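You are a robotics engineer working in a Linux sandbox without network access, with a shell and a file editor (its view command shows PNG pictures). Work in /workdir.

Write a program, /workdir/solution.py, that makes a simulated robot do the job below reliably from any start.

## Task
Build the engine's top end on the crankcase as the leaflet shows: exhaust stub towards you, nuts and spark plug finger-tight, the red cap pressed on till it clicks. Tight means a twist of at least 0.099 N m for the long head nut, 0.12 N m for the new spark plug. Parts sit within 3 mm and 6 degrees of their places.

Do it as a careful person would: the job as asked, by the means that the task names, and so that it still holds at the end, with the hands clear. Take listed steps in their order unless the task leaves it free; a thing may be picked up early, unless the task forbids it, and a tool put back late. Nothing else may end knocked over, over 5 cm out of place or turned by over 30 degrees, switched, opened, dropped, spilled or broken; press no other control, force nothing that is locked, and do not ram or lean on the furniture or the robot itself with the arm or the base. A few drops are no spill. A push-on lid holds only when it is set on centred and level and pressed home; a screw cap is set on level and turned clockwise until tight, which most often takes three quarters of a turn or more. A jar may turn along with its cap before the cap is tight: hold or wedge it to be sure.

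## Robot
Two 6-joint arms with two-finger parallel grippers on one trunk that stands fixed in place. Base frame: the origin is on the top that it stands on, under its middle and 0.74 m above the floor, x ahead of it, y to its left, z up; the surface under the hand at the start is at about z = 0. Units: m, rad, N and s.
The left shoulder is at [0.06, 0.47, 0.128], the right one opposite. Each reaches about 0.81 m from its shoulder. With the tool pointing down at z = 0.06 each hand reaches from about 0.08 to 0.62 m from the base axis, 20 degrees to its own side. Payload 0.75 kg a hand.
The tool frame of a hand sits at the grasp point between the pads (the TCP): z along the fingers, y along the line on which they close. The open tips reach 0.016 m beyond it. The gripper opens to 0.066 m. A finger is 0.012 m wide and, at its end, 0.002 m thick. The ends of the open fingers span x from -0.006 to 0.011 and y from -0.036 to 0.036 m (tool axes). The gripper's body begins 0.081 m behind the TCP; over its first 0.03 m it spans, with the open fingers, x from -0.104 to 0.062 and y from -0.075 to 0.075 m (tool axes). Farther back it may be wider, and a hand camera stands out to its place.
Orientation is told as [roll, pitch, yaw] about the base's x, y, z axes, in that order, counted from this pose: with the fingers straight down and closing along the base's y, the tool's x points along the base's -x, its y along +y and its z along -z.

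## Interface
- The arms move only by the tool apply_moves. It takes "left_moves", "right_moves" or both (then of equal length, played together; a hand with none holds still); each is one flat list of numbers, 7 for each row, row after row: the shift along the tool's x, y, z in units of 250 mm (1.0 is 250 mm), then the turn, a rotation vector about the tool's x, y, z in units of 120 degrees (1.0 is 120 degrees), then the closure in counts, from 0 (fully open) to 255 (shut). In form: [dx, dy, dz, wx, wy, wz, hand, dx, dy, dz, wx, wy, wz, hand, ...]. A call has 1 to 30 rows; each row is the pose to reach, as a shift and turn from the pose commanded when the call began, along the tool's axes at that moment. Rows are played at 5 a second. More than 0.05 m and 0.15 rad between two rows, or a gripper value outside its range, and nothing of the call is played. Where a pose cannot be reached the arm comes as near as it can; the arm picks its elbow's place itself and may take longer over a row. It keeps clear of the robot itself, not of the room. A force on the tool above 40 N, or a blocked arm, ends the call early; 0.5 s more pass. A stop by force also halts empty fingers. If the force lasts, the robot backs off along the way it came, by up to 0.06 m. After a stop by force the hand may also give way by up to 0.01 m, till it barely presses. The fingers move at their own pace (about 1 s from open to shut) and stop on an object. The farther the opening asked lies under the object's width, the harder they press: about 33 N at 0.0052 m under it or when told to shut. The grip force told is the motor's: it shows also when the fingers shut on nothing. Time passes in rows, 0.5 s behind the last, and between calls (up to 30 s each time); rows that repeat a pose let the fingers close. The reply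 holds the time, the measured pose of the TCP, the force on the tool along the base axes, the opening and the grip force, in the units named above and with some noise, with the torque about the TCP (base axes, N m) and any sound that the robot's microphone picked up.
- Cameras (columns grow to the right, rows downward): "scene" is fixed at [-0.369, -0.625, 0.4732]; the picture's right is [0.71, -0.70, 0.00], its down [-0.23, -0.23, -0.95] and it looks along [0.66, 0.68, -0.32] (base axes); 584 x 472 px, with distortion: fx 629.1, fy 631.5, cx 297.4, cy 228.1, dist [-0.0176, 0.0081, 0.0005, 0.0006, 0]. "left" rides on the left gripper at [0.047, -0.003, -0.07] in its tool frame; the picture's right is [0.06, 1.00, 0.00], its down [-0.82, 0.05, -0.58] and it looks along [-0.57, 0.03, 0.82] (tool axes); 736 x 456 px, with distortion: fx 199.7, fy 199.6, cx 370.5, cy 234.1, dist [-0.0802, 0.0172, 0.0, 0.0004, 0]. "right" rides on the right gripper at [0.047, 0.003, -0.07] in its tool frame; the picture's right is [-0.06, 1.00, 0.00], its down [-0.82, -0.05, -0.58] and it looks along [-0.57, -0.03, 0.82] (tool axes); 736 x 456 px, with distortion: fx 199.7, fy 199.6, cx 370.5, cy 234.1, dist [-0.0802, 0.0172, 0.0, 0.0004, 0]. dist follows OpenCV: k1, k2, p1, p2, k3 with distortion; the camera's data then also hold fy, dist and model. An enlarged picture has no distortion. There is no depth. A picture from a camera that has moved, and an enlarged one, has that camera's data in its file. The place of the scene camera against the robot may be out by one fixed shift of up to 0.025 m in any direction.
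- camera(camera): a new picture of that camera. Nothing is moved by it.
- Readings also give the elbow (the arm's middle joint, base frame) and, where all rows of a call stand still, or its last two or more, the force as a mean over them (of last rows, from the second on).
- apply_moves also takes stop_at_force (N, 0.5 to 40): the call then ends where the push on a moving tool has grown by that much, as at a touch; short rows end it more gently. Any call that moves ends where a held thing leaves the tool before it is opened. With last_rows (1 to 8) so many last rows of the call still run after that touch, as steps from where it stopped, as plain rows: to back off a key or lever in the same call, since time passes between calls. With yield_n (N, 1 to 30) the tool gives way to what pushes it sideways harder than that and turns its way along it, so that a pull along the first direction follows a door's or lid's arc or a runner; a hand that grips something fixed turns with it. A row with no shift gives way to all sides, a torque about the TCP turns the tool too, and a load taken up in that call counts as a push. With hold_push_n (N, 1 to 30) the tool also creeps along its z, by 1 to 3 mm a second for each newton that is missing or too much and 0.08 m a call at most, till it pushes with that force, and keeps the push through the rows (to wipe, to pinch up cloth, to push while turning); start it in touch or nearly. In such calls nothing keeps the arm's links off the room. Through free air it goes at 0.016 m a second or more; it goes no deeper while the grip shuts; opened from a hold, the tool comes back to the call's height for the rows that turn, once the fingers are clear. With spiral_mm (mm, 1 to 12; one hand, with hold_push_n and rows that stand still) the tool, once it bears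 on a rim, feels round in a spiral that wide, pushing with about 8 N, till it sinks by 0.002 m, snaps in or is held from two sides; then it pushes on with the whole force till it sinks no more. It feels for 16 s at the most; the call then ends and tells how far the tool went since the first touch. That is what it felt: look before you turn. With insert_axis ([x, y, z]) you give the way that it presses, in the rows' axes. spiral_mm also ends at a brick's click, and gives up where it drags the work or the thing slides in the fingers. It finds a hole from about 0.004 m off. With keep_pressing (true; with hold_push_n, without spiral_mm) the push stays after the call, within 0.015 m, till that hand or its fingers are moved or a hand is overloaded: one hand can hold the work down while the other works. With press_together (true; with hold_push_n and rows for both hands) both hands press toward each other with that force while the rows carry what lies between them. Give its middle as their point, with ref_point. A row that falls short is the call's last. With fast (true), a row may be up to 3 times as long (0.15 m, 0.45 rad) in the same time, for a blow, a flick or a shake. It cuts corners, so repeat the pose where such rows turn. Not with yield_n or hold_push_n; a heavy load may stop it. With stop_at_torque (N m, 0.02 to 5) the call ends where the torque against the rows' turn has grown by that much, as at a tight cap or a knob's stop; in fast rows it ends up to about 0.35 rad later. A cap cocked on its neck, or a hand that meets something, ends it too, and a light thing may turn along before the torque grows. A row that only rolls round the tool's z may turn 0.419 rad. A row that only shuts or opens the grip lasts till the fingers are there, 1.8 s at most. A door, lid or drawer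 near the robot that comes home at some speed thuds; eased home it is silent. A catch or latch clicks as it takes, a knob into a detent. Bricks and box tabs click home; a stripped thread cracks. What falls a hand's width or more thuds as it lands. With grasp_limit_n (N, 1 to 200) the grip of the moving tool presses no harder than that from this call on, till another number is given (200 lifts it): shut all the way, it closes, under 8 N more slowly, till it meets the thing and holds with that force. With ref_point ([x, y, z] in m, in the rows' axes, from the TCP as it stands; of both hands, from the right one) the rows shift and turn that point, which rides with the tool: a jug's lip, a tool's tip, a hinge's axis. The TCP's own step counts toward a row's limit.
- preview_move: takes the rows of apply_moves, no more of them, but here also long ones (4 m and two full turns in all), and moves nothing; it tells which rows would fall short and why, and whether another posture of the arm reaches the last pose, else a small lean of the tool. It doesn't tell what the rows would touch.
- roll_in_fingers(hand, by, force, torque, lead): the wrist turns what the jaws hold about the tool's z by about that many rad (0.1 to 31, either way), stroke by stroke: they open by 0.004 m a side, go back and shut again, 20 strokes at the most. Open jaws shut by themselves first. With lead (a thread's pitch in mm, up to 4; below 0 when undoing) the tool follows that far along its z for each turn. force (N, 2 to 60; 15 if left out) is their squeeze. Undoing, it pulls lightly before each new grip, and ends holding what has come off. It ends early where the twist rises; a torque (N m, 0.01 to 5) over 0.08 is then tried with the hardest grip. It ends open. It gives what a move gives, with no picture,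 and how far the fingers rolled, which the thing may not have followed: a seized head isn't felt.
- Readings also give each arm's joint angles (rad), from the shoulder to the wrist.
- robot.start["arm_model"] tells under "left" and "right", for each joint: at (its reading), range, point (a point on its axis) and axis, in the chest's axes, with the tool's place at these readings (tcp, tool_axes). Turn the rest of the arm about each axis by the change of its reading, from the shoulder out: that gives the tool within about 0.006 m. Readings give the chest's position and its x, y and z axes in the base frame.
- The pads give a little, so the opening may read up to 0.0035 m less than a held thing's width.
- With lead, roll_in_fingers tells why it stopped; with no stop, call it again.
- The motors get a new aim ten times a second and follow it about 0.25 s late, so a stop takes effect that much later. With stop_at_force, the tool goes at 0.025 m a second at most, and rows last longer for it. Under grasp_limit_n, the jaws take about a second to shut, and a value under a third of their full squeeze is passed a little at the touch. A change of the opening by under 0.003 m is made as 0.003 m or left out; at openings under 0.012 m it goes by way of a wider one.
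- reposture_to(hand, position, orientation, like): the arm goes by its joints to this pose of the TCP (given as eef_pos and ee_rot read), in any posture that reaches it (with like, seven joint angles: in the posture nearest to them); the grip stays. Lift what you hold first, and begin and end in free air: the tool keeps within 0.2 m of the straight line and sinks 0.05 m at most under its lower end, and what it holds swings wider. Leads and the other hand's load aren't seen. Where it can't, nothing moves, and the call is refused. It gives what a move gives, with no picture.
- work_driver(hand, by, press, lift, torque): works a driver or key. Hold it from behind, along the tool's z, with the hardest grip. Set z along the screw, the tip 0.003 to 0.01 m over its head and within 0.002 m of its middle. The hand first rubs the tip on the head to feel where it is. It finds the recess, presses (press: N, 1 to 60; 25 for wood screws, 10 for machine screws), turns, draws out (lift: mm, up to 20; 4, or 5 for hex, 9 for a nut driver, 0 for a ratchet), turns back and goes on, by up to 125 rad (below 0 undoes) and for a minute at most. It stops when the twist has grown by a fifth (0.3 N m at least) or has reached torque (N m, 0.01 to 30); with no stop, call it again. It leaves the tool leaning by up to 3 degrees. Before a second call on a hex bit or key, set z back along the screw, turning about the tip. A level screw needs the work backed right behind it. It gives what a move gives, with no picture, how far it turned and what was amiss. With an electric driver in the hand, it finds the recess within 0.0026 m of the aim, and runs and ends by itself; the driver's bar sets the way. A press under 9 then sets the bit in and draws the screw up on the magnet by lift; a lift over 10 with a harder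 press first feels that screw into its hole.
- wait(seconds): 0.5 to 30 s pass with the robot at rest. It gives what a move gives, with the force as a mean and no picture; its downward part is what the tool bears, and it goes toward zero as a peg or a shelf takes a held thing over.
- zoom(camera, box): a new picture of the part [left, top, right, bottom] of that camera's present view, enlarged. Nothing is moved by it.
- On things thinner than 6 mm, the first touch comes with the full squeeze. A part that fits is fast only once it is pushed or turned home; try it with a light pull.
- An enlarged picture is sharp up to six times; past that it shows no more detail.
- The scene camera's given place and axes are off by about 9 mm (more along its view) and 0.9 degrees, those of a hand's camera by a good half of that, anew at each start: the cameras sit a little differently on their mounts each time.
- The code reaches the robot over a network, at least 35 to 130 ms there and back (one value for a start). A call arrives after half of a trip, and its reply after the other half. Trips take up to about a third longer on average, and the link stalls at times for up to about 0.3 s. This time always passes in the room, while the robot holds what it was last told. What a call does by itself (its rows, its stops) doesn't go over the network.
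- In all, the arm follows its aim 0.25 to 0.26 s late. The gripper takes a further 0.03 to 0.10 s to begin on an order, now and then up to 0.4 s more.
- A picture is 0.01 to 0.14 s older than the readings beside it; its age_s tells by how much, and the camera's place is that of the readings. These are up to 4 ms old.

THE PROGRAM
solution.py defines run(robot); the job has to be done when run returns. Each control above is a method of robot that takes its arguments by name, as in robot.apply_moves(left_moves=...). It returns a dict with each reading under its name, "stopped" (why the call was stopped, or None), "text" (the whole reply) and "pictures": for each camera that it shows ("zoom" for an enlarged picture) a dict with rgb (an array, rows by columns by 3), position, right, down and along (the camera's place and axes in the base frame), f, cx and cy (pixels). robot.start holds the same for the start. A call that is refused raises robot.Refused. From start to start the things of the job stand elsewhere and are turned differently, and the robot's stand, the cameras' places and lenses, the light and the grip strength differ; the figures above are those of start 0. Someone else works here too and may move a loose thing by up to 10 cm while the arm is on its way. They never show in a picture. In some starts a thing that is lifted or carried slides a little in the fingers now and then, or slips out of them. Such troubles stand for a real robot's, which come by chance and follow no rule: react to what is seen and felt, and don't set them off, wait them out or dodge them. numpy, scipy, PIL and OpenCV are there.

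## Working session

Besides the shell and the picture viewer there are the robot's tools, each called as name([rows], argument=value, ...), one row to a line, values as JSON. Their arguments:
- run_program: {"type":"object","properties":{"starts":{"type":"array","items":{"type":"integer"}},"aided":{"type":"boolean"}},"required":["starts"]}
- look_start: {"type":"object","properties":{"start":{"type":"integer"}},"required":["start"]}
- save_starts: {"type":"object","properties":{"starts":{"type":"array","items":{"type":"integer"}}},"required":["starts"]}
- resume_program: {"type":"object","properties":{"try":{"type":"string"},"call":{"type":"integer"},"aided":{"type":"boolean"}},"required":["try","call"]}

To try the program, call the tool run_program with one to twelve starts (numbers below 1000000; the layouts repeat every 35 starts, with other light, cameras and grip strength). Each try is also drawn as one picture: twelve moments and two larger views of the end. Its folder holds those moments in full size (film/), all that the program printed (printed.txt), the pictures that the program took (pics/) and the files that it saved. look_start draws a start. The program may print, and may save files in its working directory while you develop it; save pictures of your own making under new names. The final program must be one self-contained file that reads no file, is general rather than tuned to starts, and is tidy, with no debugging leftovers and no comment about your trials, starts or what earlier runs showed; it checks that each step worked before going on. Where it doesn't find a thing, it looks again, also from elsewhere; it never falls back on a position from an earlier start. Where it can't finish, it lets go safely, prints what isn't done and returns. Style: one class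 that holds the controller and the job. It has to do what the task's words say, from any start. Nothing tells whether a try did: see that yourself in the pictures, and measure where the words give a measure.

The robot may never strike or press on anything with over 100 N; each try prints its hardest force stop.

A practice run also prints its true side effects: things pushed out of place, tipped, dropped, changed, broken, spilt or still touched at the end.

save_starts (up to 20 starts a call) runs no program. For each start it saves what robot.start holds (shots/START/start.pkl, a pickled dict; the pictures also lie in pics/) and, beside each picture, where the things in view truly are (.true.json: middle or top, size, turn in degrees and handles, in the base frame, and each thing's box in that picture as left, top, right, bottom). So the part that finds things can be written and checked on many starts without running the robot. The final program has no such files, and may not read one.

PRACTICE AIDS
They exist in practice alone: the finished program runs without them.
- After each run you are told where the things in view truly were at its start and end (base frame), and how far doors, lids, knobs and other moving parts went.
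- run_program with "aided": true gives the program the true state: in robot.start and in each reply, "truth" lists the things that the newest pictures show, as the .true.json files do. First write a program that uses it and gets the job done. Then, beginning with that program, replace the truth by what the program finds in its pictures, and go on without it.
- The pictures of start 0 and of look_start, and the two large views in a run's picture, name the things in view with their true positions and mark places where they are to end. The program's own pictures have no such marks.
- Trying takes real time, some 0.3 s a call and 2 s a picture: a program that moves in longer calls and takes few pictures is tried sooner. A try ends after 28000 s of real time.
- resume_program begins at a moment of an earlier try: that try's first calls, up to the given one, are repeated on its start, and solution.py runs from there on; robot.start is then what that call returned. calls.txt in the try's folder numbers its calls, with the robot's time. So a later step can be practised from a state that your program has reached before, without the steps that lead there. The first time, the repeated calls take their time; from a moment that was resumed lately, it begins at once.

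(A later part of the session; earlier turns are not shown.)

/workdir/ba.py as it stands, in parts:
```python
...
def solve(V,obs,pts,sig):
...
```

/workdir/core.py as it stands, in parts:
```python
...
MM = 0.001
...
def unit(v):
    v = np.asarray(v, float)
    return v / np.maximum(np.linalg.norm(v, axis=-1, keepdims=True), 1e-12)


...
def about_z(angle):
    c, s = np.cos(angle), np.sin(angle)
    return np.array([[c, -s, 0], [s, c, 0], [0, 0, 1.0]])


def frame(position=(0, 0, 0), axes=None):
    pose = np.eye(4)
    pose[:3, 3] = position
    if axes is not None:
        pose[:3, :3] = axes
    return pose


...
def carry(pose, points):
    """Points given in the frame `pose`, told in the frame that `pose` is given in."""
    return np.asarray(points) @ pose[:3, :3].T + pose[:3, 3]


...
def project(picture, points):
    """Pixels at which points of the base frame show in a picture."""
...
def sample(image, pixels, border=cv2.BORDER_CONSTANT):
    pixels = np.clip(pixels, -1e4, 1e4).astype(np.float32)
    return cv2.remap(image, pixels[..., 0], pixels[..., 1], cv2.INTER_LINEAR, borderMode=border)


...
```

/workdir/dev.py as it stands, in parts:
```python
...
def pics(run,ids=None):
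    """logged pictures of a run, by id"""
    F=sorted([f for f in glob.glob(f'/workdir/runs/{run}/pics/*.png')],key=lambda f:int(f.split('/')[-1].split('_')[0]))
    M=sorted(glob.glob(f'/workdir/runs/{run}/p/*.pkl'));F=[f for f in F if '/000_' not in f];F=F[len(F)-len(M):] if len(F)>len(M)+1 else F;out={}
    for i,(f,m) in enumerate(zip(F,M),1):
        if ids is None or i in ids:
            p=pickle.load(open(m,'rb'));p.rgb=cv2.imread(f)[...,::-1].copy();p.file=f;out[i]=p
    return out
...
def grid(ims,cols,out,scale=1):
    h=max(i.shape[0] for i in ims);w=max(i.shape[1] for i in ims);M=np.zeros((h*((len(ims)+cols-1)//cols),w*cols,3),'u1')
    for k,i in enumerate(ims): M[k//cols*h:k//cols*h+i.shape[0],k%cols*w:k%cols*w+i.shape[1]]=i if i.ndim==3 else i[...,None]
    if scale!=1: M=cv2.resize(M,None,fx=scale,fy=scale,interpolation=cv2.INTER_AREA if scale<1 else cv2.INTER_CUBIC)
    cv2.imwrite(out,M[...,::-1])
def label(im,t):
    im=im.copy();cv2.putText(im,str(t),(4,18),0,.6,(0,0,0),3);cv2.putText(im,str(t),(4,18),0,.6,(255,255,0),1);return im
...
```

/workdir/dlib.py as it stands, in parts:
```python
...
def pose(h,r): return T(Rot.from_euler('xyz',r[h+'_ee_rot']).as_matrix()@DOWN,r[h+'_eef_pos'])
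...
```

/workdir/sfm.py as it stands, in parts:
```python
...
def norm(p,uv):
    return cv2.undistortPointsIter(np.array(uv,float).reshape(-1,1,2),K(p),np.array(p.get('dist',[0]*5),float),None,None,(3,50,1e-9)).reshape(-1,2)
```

View /workdir/v/a.png

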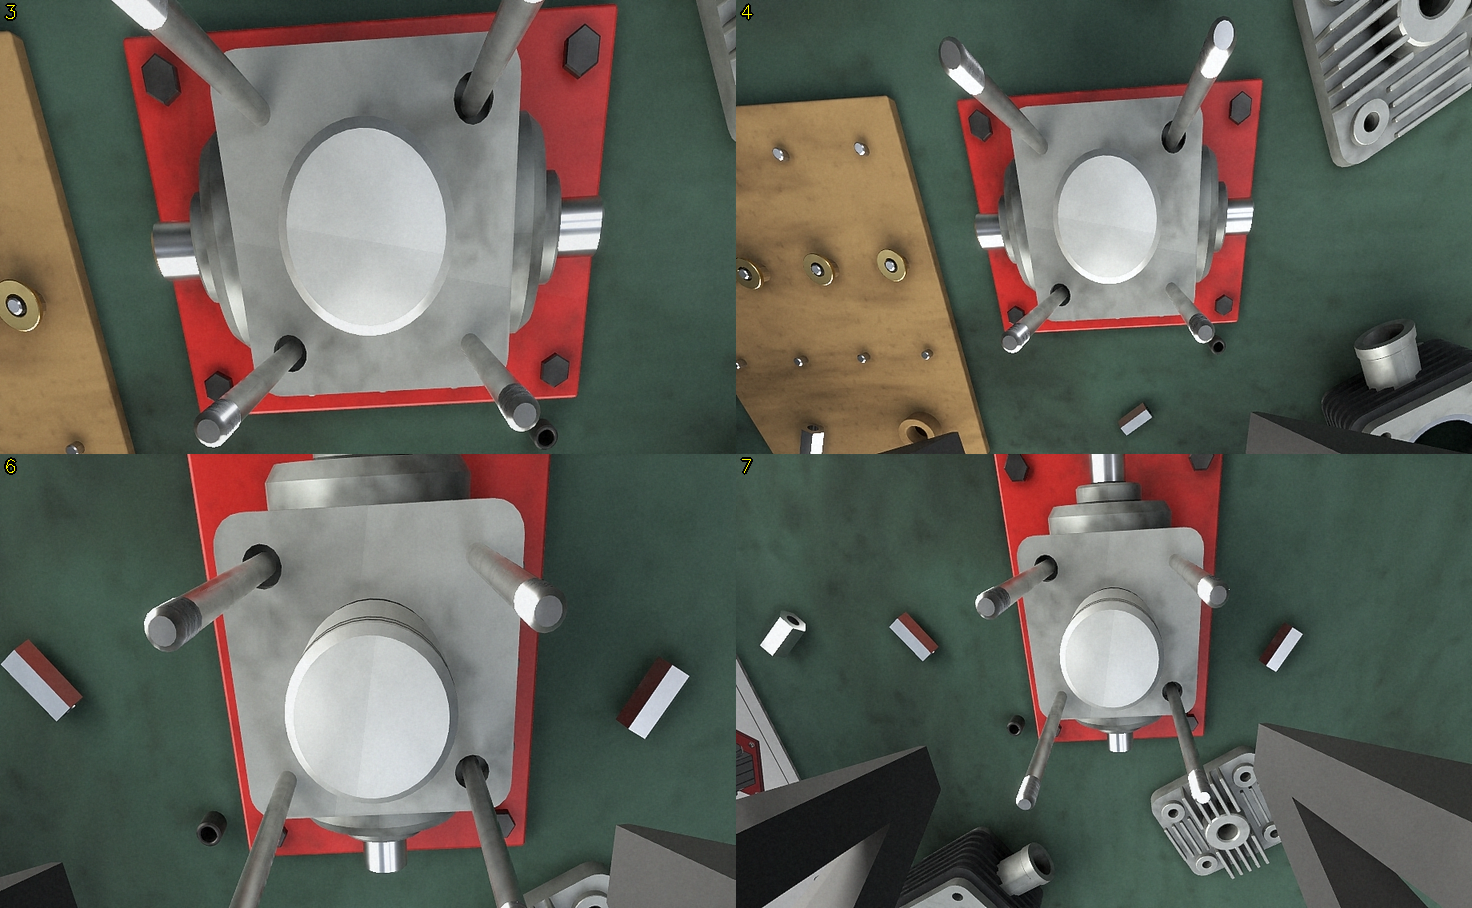

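View /workdir/v/b.png

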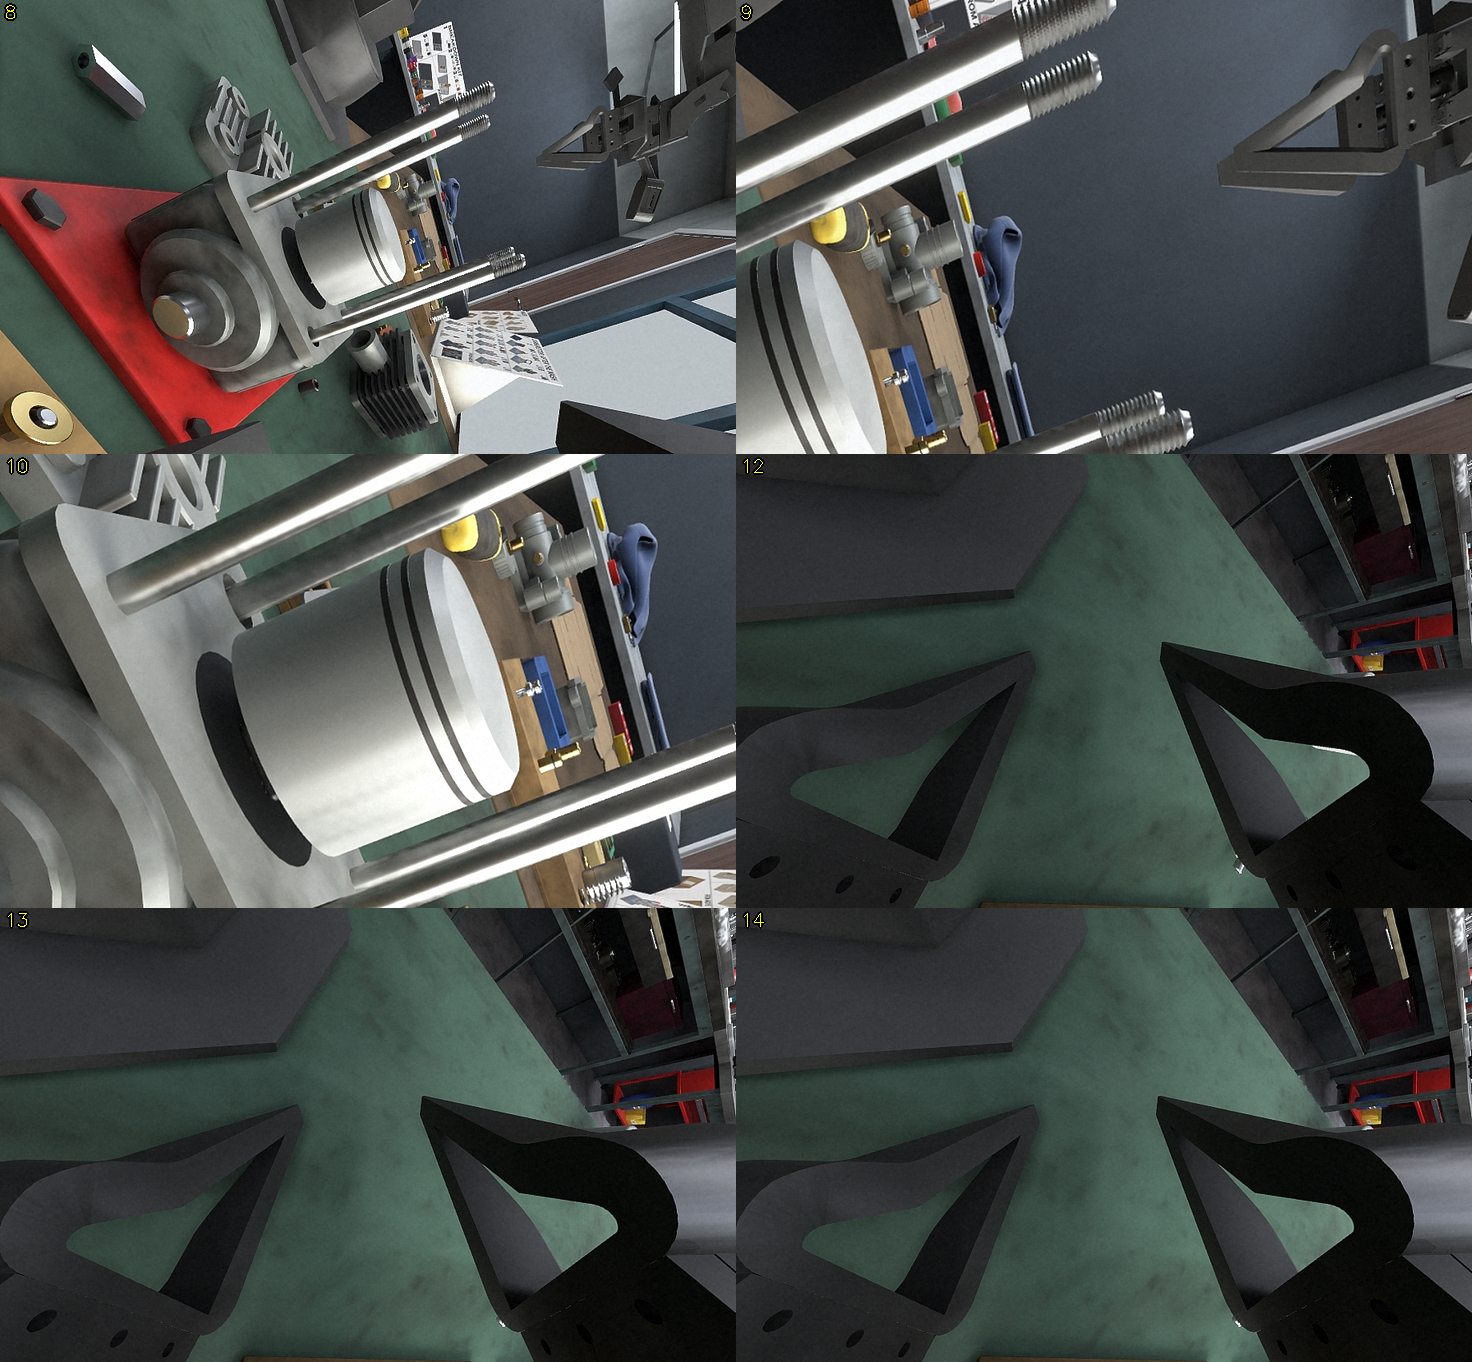

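```bash
cd /workdir; python3 -c "
from dev import *
P=pics('007_start0')
grid([label(P[i].rgb,i) for i in (17,18,19,20,21,22,23,24,25,26,27,28,29,30,31)],3,'v/a.png',.8)
grid([label(P[i].rgb,i) for i in range(32,43)],3,'v/b.png',.85)
grid([label(P[i].rgb,i) for i in range(43,49)],2,'v/c.png',1)
"
```

```text
(no output)
```

View /workdir/v/a.png

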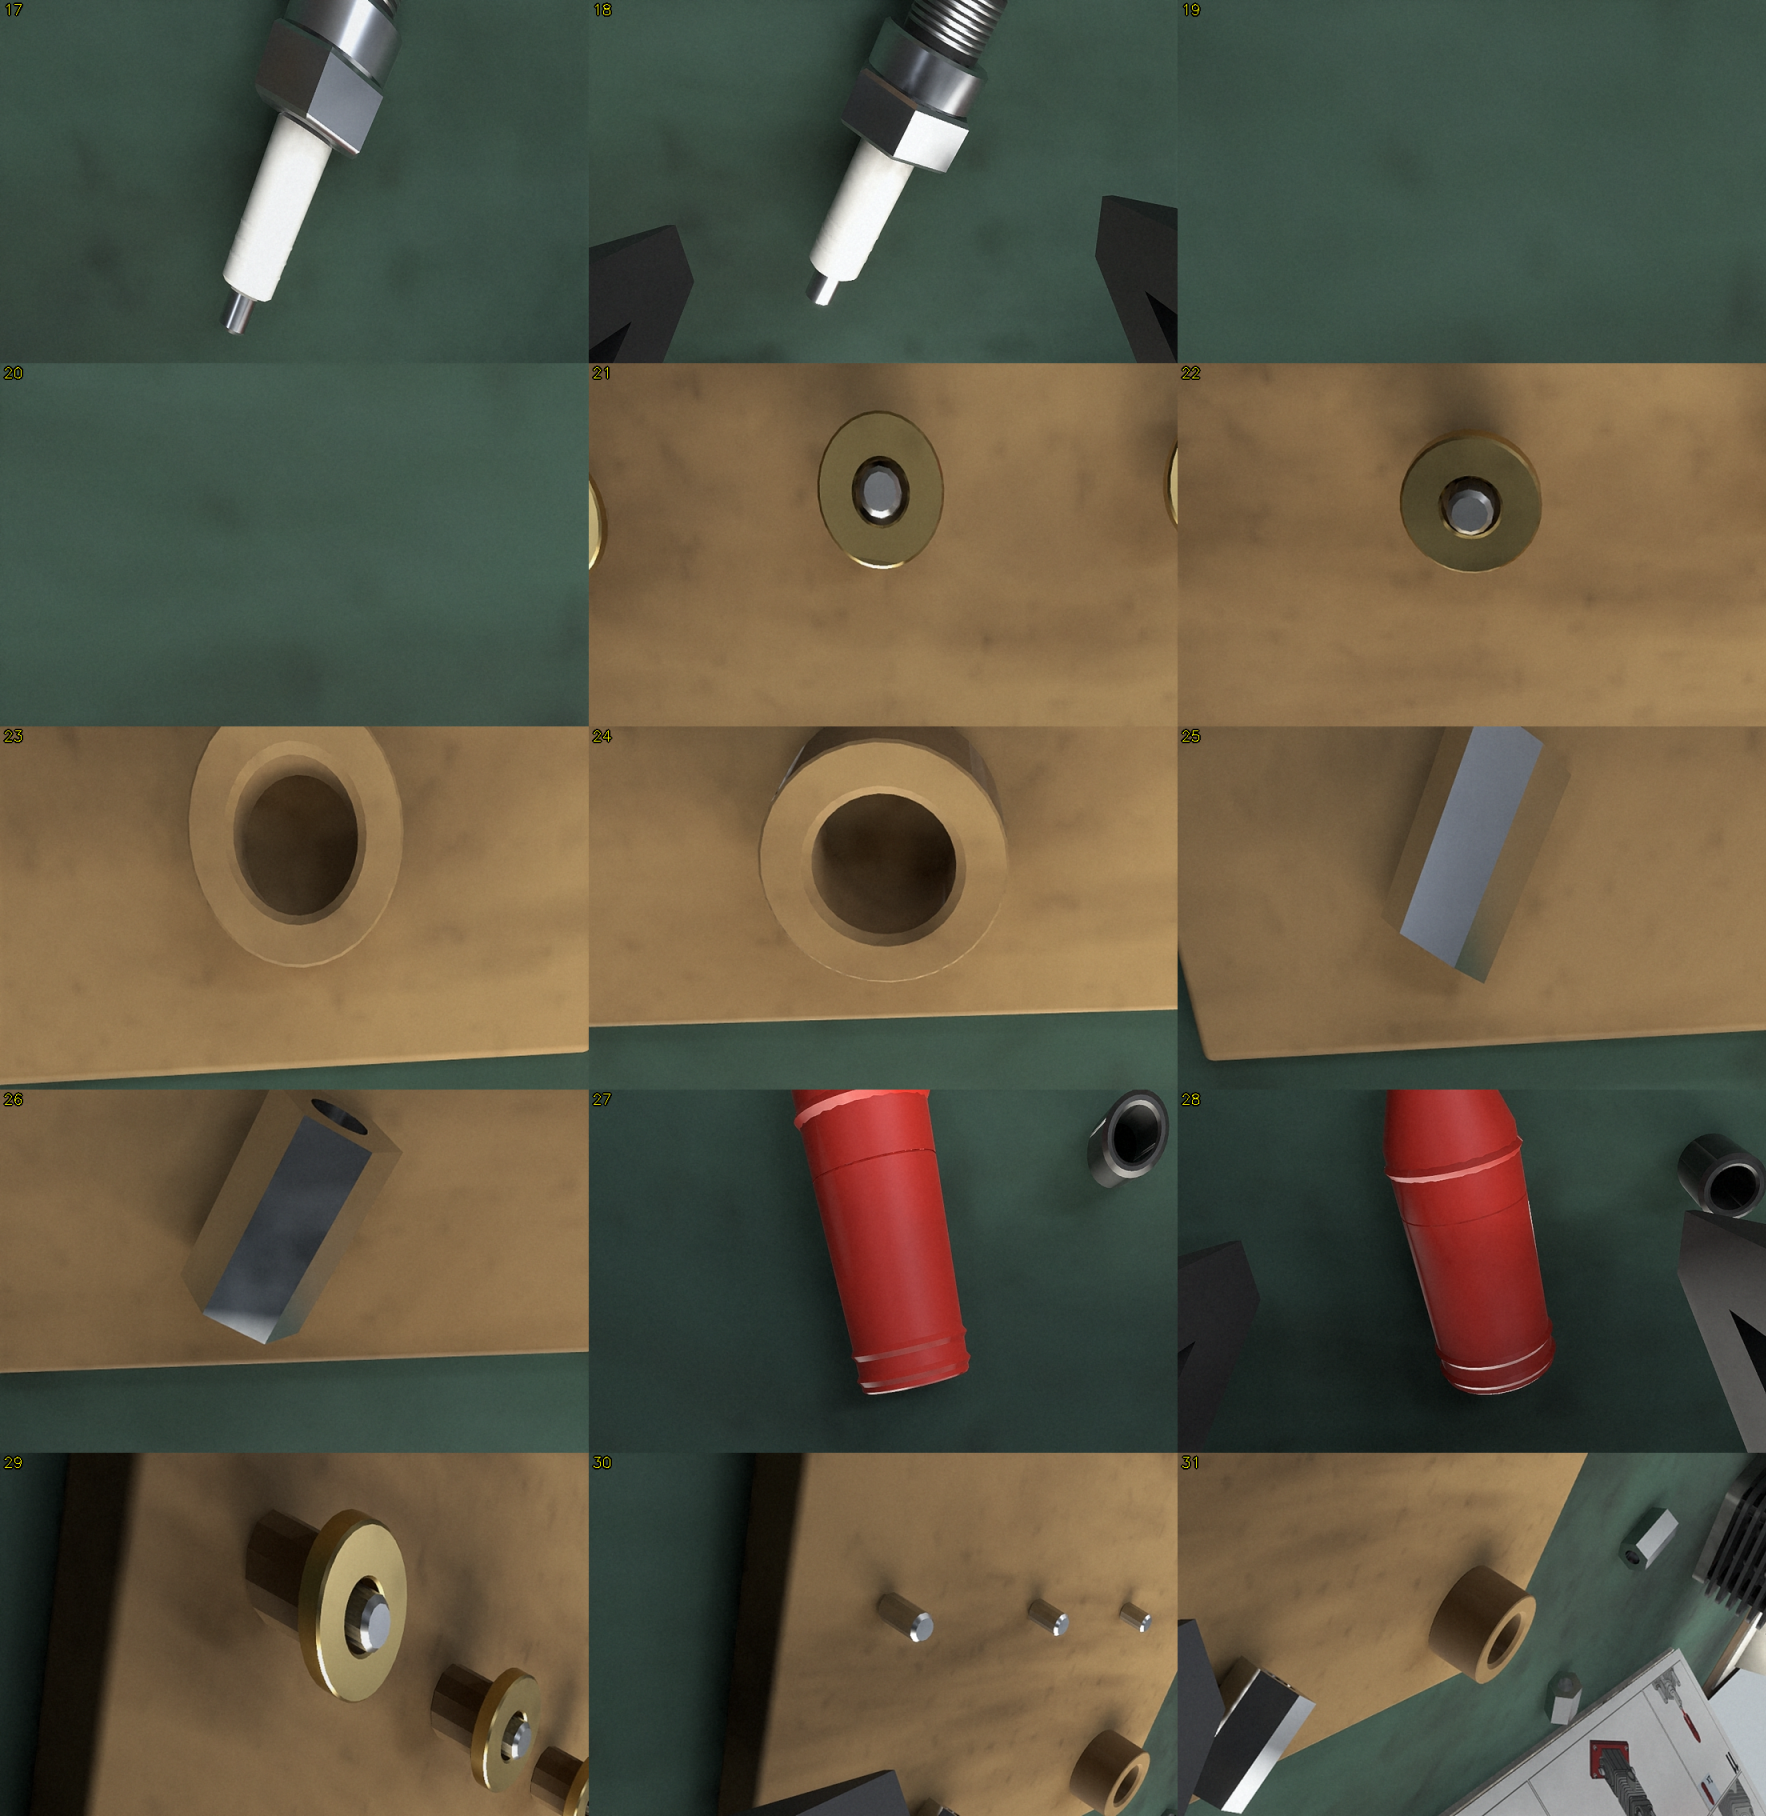

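View /workdir/v/b.png

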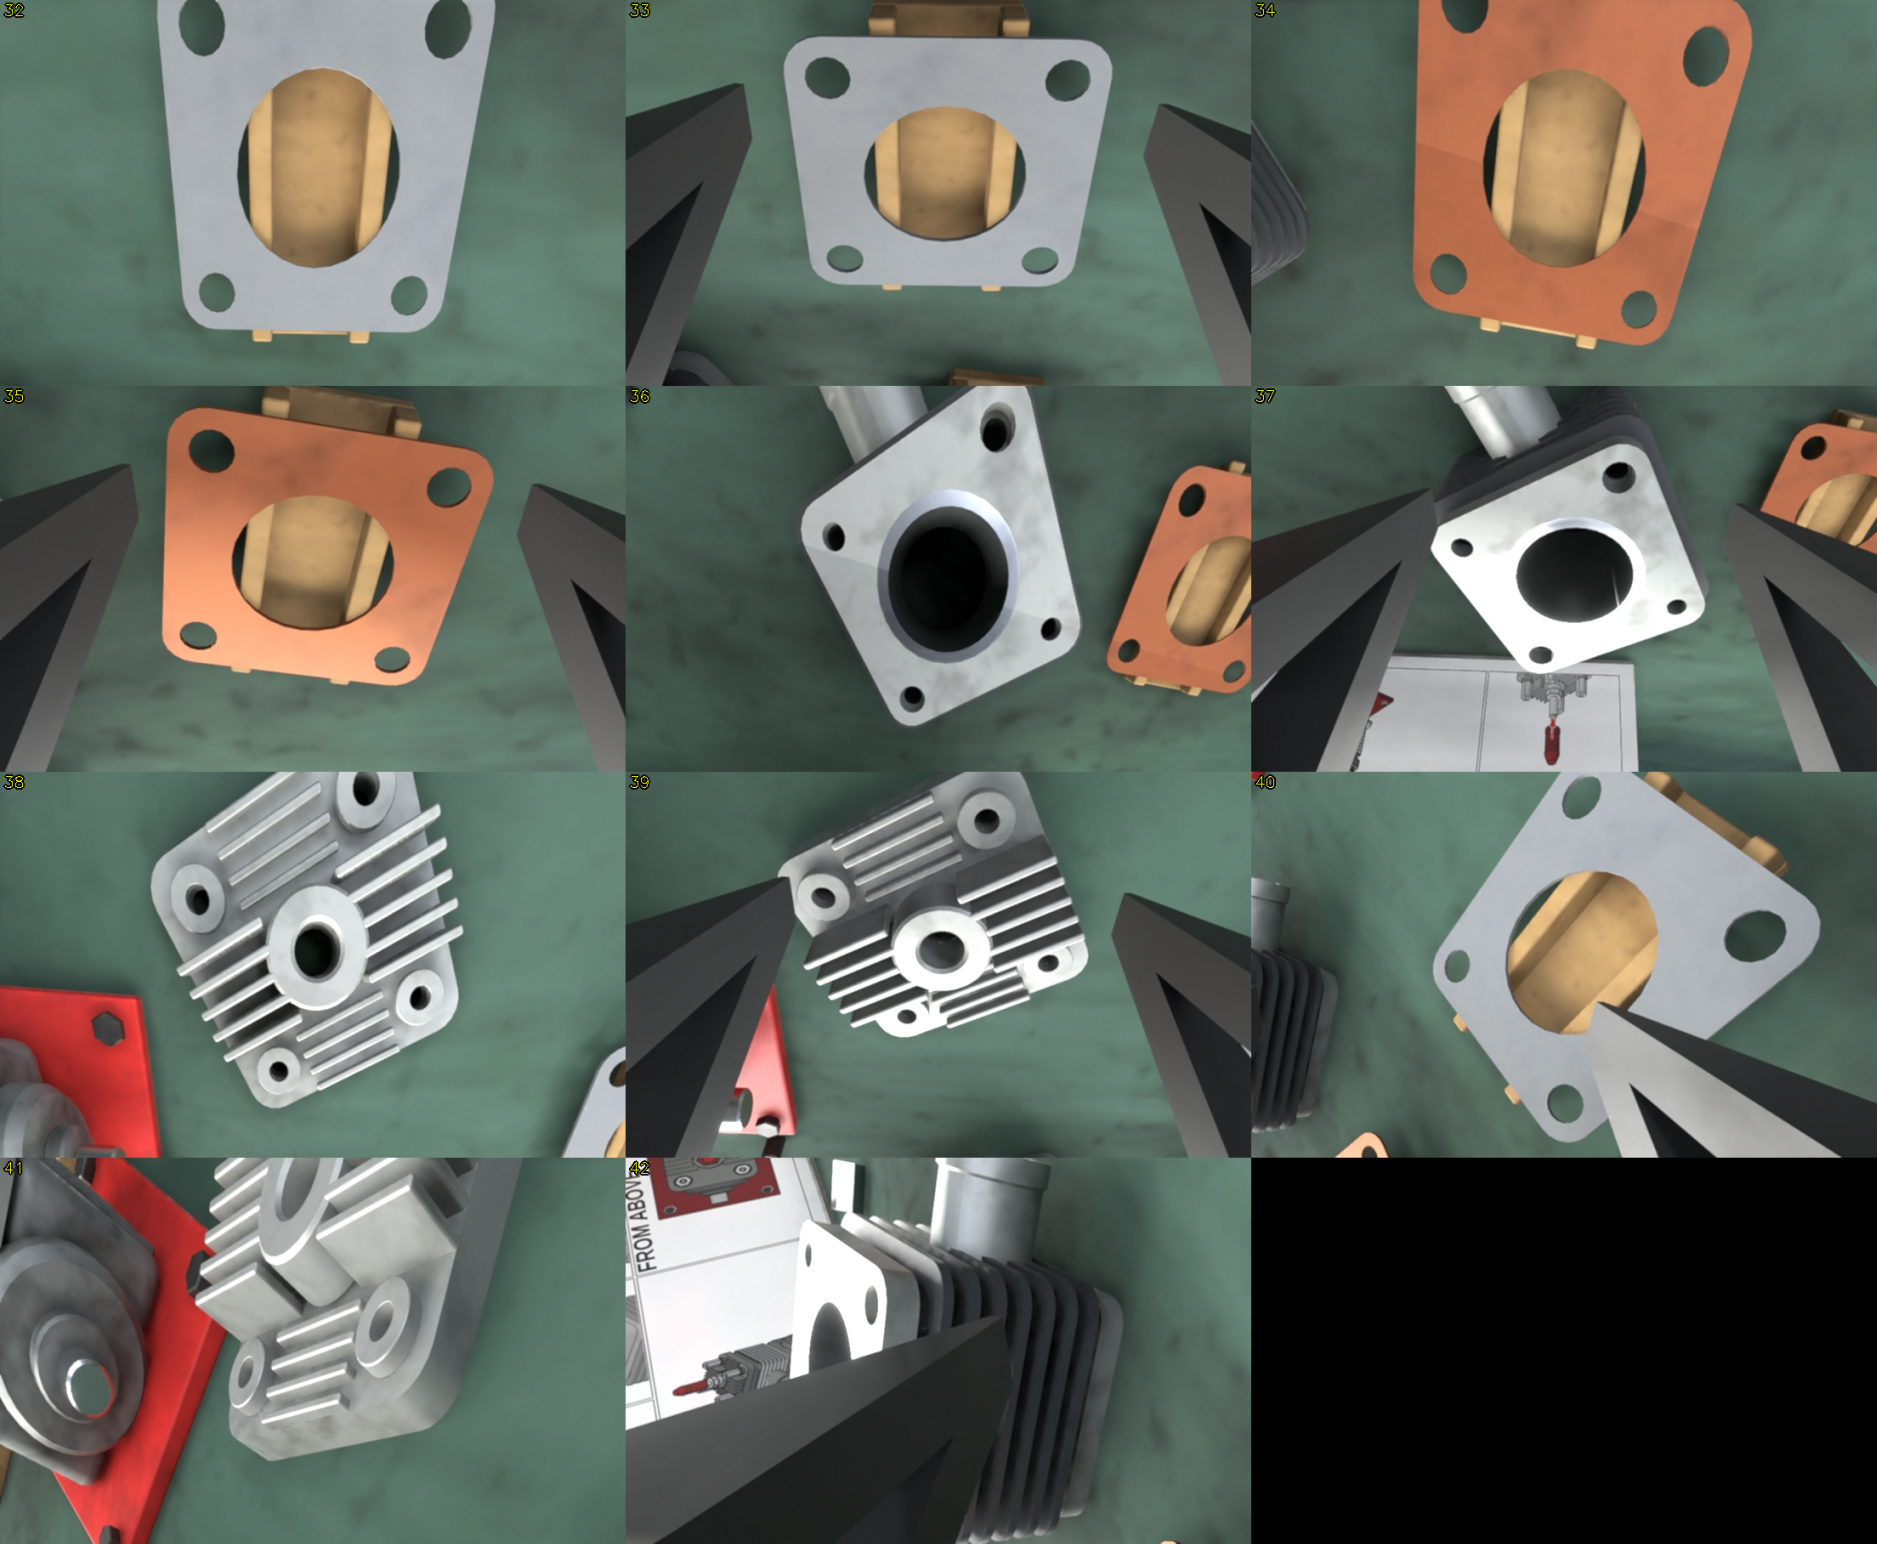

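View /workdir/v/c.png

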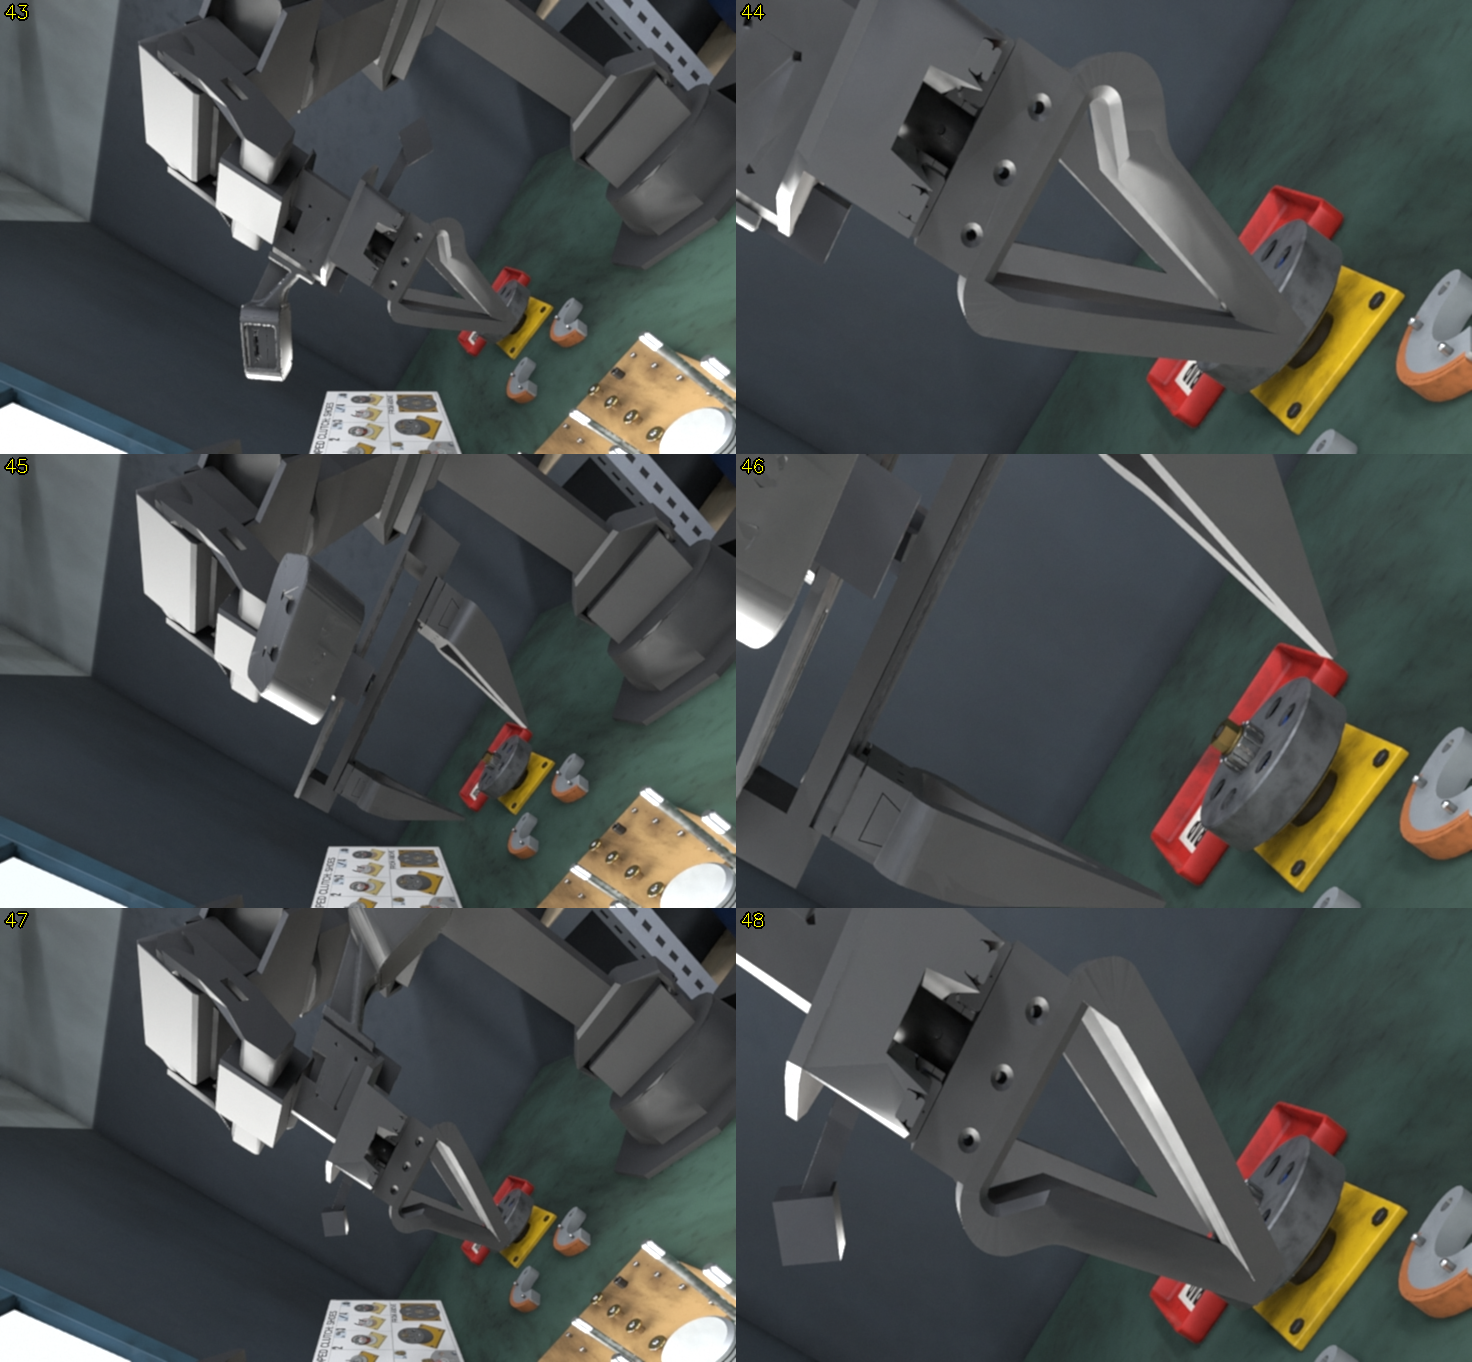

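```bash
cd /workdir; cat >> dev.py <<'E'
def ray(p,uv):
    d=np.array([(uv[0]-p.cx)/p.fx,(uv[1]-p.cy)/p.fy,1.])
    if p.dist is not None: d[:2]=cv2.undistortPoints(np.array([[uv]],float),np.array([[p.fx,0,p.cx],[0,p.fy,p.cy],[0,0,1]]),np.array(p.dist,float))[0,0]
    return p.pose[:3,3],unit(p.pose[:3,:3]@d)
def tri(obs):
    A=0;B=0;R=[ray(p,uv) for p,uv in obs]
    for o,d in R: M=np.eye(3)-np.outer(d,d);A=A+M;B=B+M@o
    X=np.linalg.solve(A,B);return X,[round(1e3*np.linalg.norm(np.cross(X-o,d)),2) for o,d in R]
def rect(p,T,half,ppm=6,step=10):
    """picture warped on the xy plane of T; half in mm (x right, y up), grid every step mm"""
    hx,hy=(half,half) if np.isscalar(half) else half
    x,y=np.meshgrid(np.arange(-hx*ppm,hx*ppm+1)/ppm,np.arange(hy*ppm,-hy*ppm-1,-1)/ppm)
    im=sample(p.rgb,project(p,carry(T,np.stack([x,y,0*x],-1)*MM)));o=im.copy()
    for v in range(-(hx//step)*step,hx+1,step): cv2.line(o,(int((v+hx)*ppm),0),(int((v+hx)*ppm),9999),(0,255,255) if v else (255,0,255),1);cv2.putText(im,str(v),(int((v+hx)*ppm)+1,10),0,.35,(255,255,0),1)
    for v in range(-(hy//step)*step,hy+1,step): cv2.line(o,(0,int((hy-v)*ppm)),(9999,int((hy-v)*ppm)),(0,255,255) if v else (255,0,255),1);cv2.putText(im,str(v),(0,int((hy-v)*ppm)-1),0,.35,(255,255,0),1)
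    return cv2.addWeighted(im,.65,o,.35,0)
E
python3 -c "
from dev import *
P=pics('007_start0')
for n,o in dict(nr={4:(215,55),7:(477,140),6:(546,154),8:(494,91)},nl={4:(488,35),7:(467,343),8:(489,121)},fr={3:(208,432),4:(276,342),6:(162,175),7:(252,149),8:(525,259)},fl={3:(518,411),4:(469,333),7:(288,349),8:(513,252)},
  cb1={3:(474,98),6:(471,317)},cb2={3:(290,353),6:(261,112)},piston={3:(366,230),6:(368,262),8:(388,234)}).items(): print(n,*tri([(P[i],uv) for i,uv in o.items()]))
"
```

```text
nr [ 0.2628 -0.0578  0.1759] [np.float64(1.48), np.float64(1.11), np.float64(1.83), np.float64(2.58)]
nl [ 0.2636 -0.0025  0.1761] [np.float64(1.09), np.float64(2.65), np.float64(2.83)]
fr [ 0.3176 -0.058   0.175 ] [np.float64(0.95), np.float64(1.7), np.float64(1.67), np.float64(2.45), np.float64(3.67)]
fl [ 0.3184 -0.0028  0.1751] [np.float64(1.19), np.float64(1.17), np.float64(2.15), np.float64(3.73)]
cb1 [ 0.2609 -0.0004  0.0615] [np.float64(0.8), np.float64(0.8)]
cb2 [ 0.3178 -0.0582  0.0629] [np.float64(0.75), np.float64(0.75)]
piston [ 0.2907 -0.0304  0.1178] [np.float64(1.53), np.float64(2.0), np.float64(2.73)]
```

```bash
cd /workdir; sed -i 's/\[round(1e3\*np.linalg.norm(np.cross(X-o,d)),2) for o,d in R\]/np.array([1e3*np.linalg.norm(np.cross(X-o,d)) for o,d in R]).round(2)/' dev.py; python3 -c "
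from dev import *
P=pics('007_start0')
for n,o in dict(nr={4:(215,55),7:(477,140),6:(546,154)},nl={4:(488,35),7:(467,343)},fr={3:(208,432),4:(276,342),6:(162,175),7:(252,149)},fl={3:(518,411),4:(469,333),7:(288,349)}).items(): print(n,*tri([(P[i],uv) for i,uv in o.items()]))
for i in (3,4,5,6,7,8,9): print(i,P[i].pose[:3,3],P[i].joints,P[i].fx,P[i].cx,P[i].cy)
R=about_z(-np.pi/2)
grid([rect(P[i],frame([.29,-.03,0.008],R),(100,70),3) for i in (4,5,7)]+[rect(P[i],frame([.29,-.03,0.065],R),(50,50),6) for i in (3,5,6)],3,'v/a.png')
"; grep -c . runs/007_start0/calls.txt; sed -n 52,72p runs/007_start0/calls.txt; cat runs/007_start0/pics/0*_zoom.json | head -c 900
```

```text
nr [ 0.2608 -0.0579  0.17  ] [0.36 0.28 0.61]
nl [ 0.2607 -0.0002  0.1696] [0.6 0.6]
fr [ 0.3182 -0.0583  0.1685] [1.04 0.62 0.59 1.04]
fl [ 0.3181 -0.0016  0.1711] [0.62 0.86 0.63]
3 [ 0.2934 -0.0221  0.2946] [ 1.03   0.712  0.492 -0.04   1.902  1.038] 641.3 397.1 705.0
4 [ 0.2934 -0.0221  0.2946] [ 1.03   0.712  0.492 -0.04   1.902  1.038] 396.4 390.3 512.2
5 [ 0.2934 -0.0221  0.2946] [ 1.03   0.712  0.492 -0.04   1.902  1.038] 199.7 370.5 234.1
6 [ 0.2831 -0.074   0.2949] [ 1.107  0.546  0.787 -0.042  1.773 -0.457] 749.8 380.7 560.1
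7 [ 0.2831 -0.074   0.2949] [ 1.107  0.546  0.787 -0.042  1.773 -0.457] 450.2 381.4 383.1
8 [ 0.2961 -0.266   0.1587] [ 0.272  0.251  2.349  1.703  1.346 -0.738] 405.4 433.3 503.5
9 [ 0.2961 -0.266   0.1587] [ 0.272  0.251  2.349  1.703  1.346 -0.738] 1031.4 217.2 1048.6
149
52 72.3 s apply_moves
53 74.8 s apply_moves
54 74.8 s zoom
55 75.0 s zoom
56 76.8 s apply_moves
57 76.9 s zoom
58 77.0 s zoom
59 77.1 s camera
60 80.3 s apply_moves
61 81.5 s apply_moves
62 81.6 s zoom
63 81.7 s zoom
64 84.9 s apply_moves
65 88.9 s apply_moves
66 89.0 s zoom
67 89.1 s zoom
68 89.2 s zoom
69 89.2 s camera
70 92.5 s apply_moves
71 92.6 s zoom
72 92.7 s zoom
{"position": [0.2824, -0.1925, 0.3374], "right": [0.0761, 0.997, 0.0025], "down": [0.7876, -0.0617, 0.6131], "along": [0.6115, -0.0447, -0.79], "f": 1087.1, "cx": 400.3, "cy": 873.3, "age_s": 0.051}{"position": [0.2825, -0.1925, 0.3374], "right": [0.0762, 0.997, 0.0026], "down": [0.7875, -0.0617, 0.6132], "along": [0.6117, -0.0447, -0.7899], "f": 546.1, "cx": 429.7, "cy": 509.4, "age_s": 0.038}{"position": [0.2873, -0.017, 0.2917], "right": [0.0816, 0.9965, 0.0164], "down": [0.7837, -0.0744, 0.6167], "along": [0.6158, -0.0374, -0.7871], "f": 641.3, "cx": 397.1, "cy": 705.0, "age_s": 0.045}{"position": [0.2873, -0.017, 0.2917], "right": [0.0816, 0.9965, 0.0165], "down": [0.7837, -0.0744, 0.6168], "along": [0.6158, -0.0374, -0.787], "f": 396.4, "cx": 390.3, "cy": 512.2, "age_s": 0.045}{"position": [0.286, -0.0691, 0.2932], "right": [-0.9956, 0.0772, -0.0535], "down": [0.0309, 0.8071, 0.589
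```

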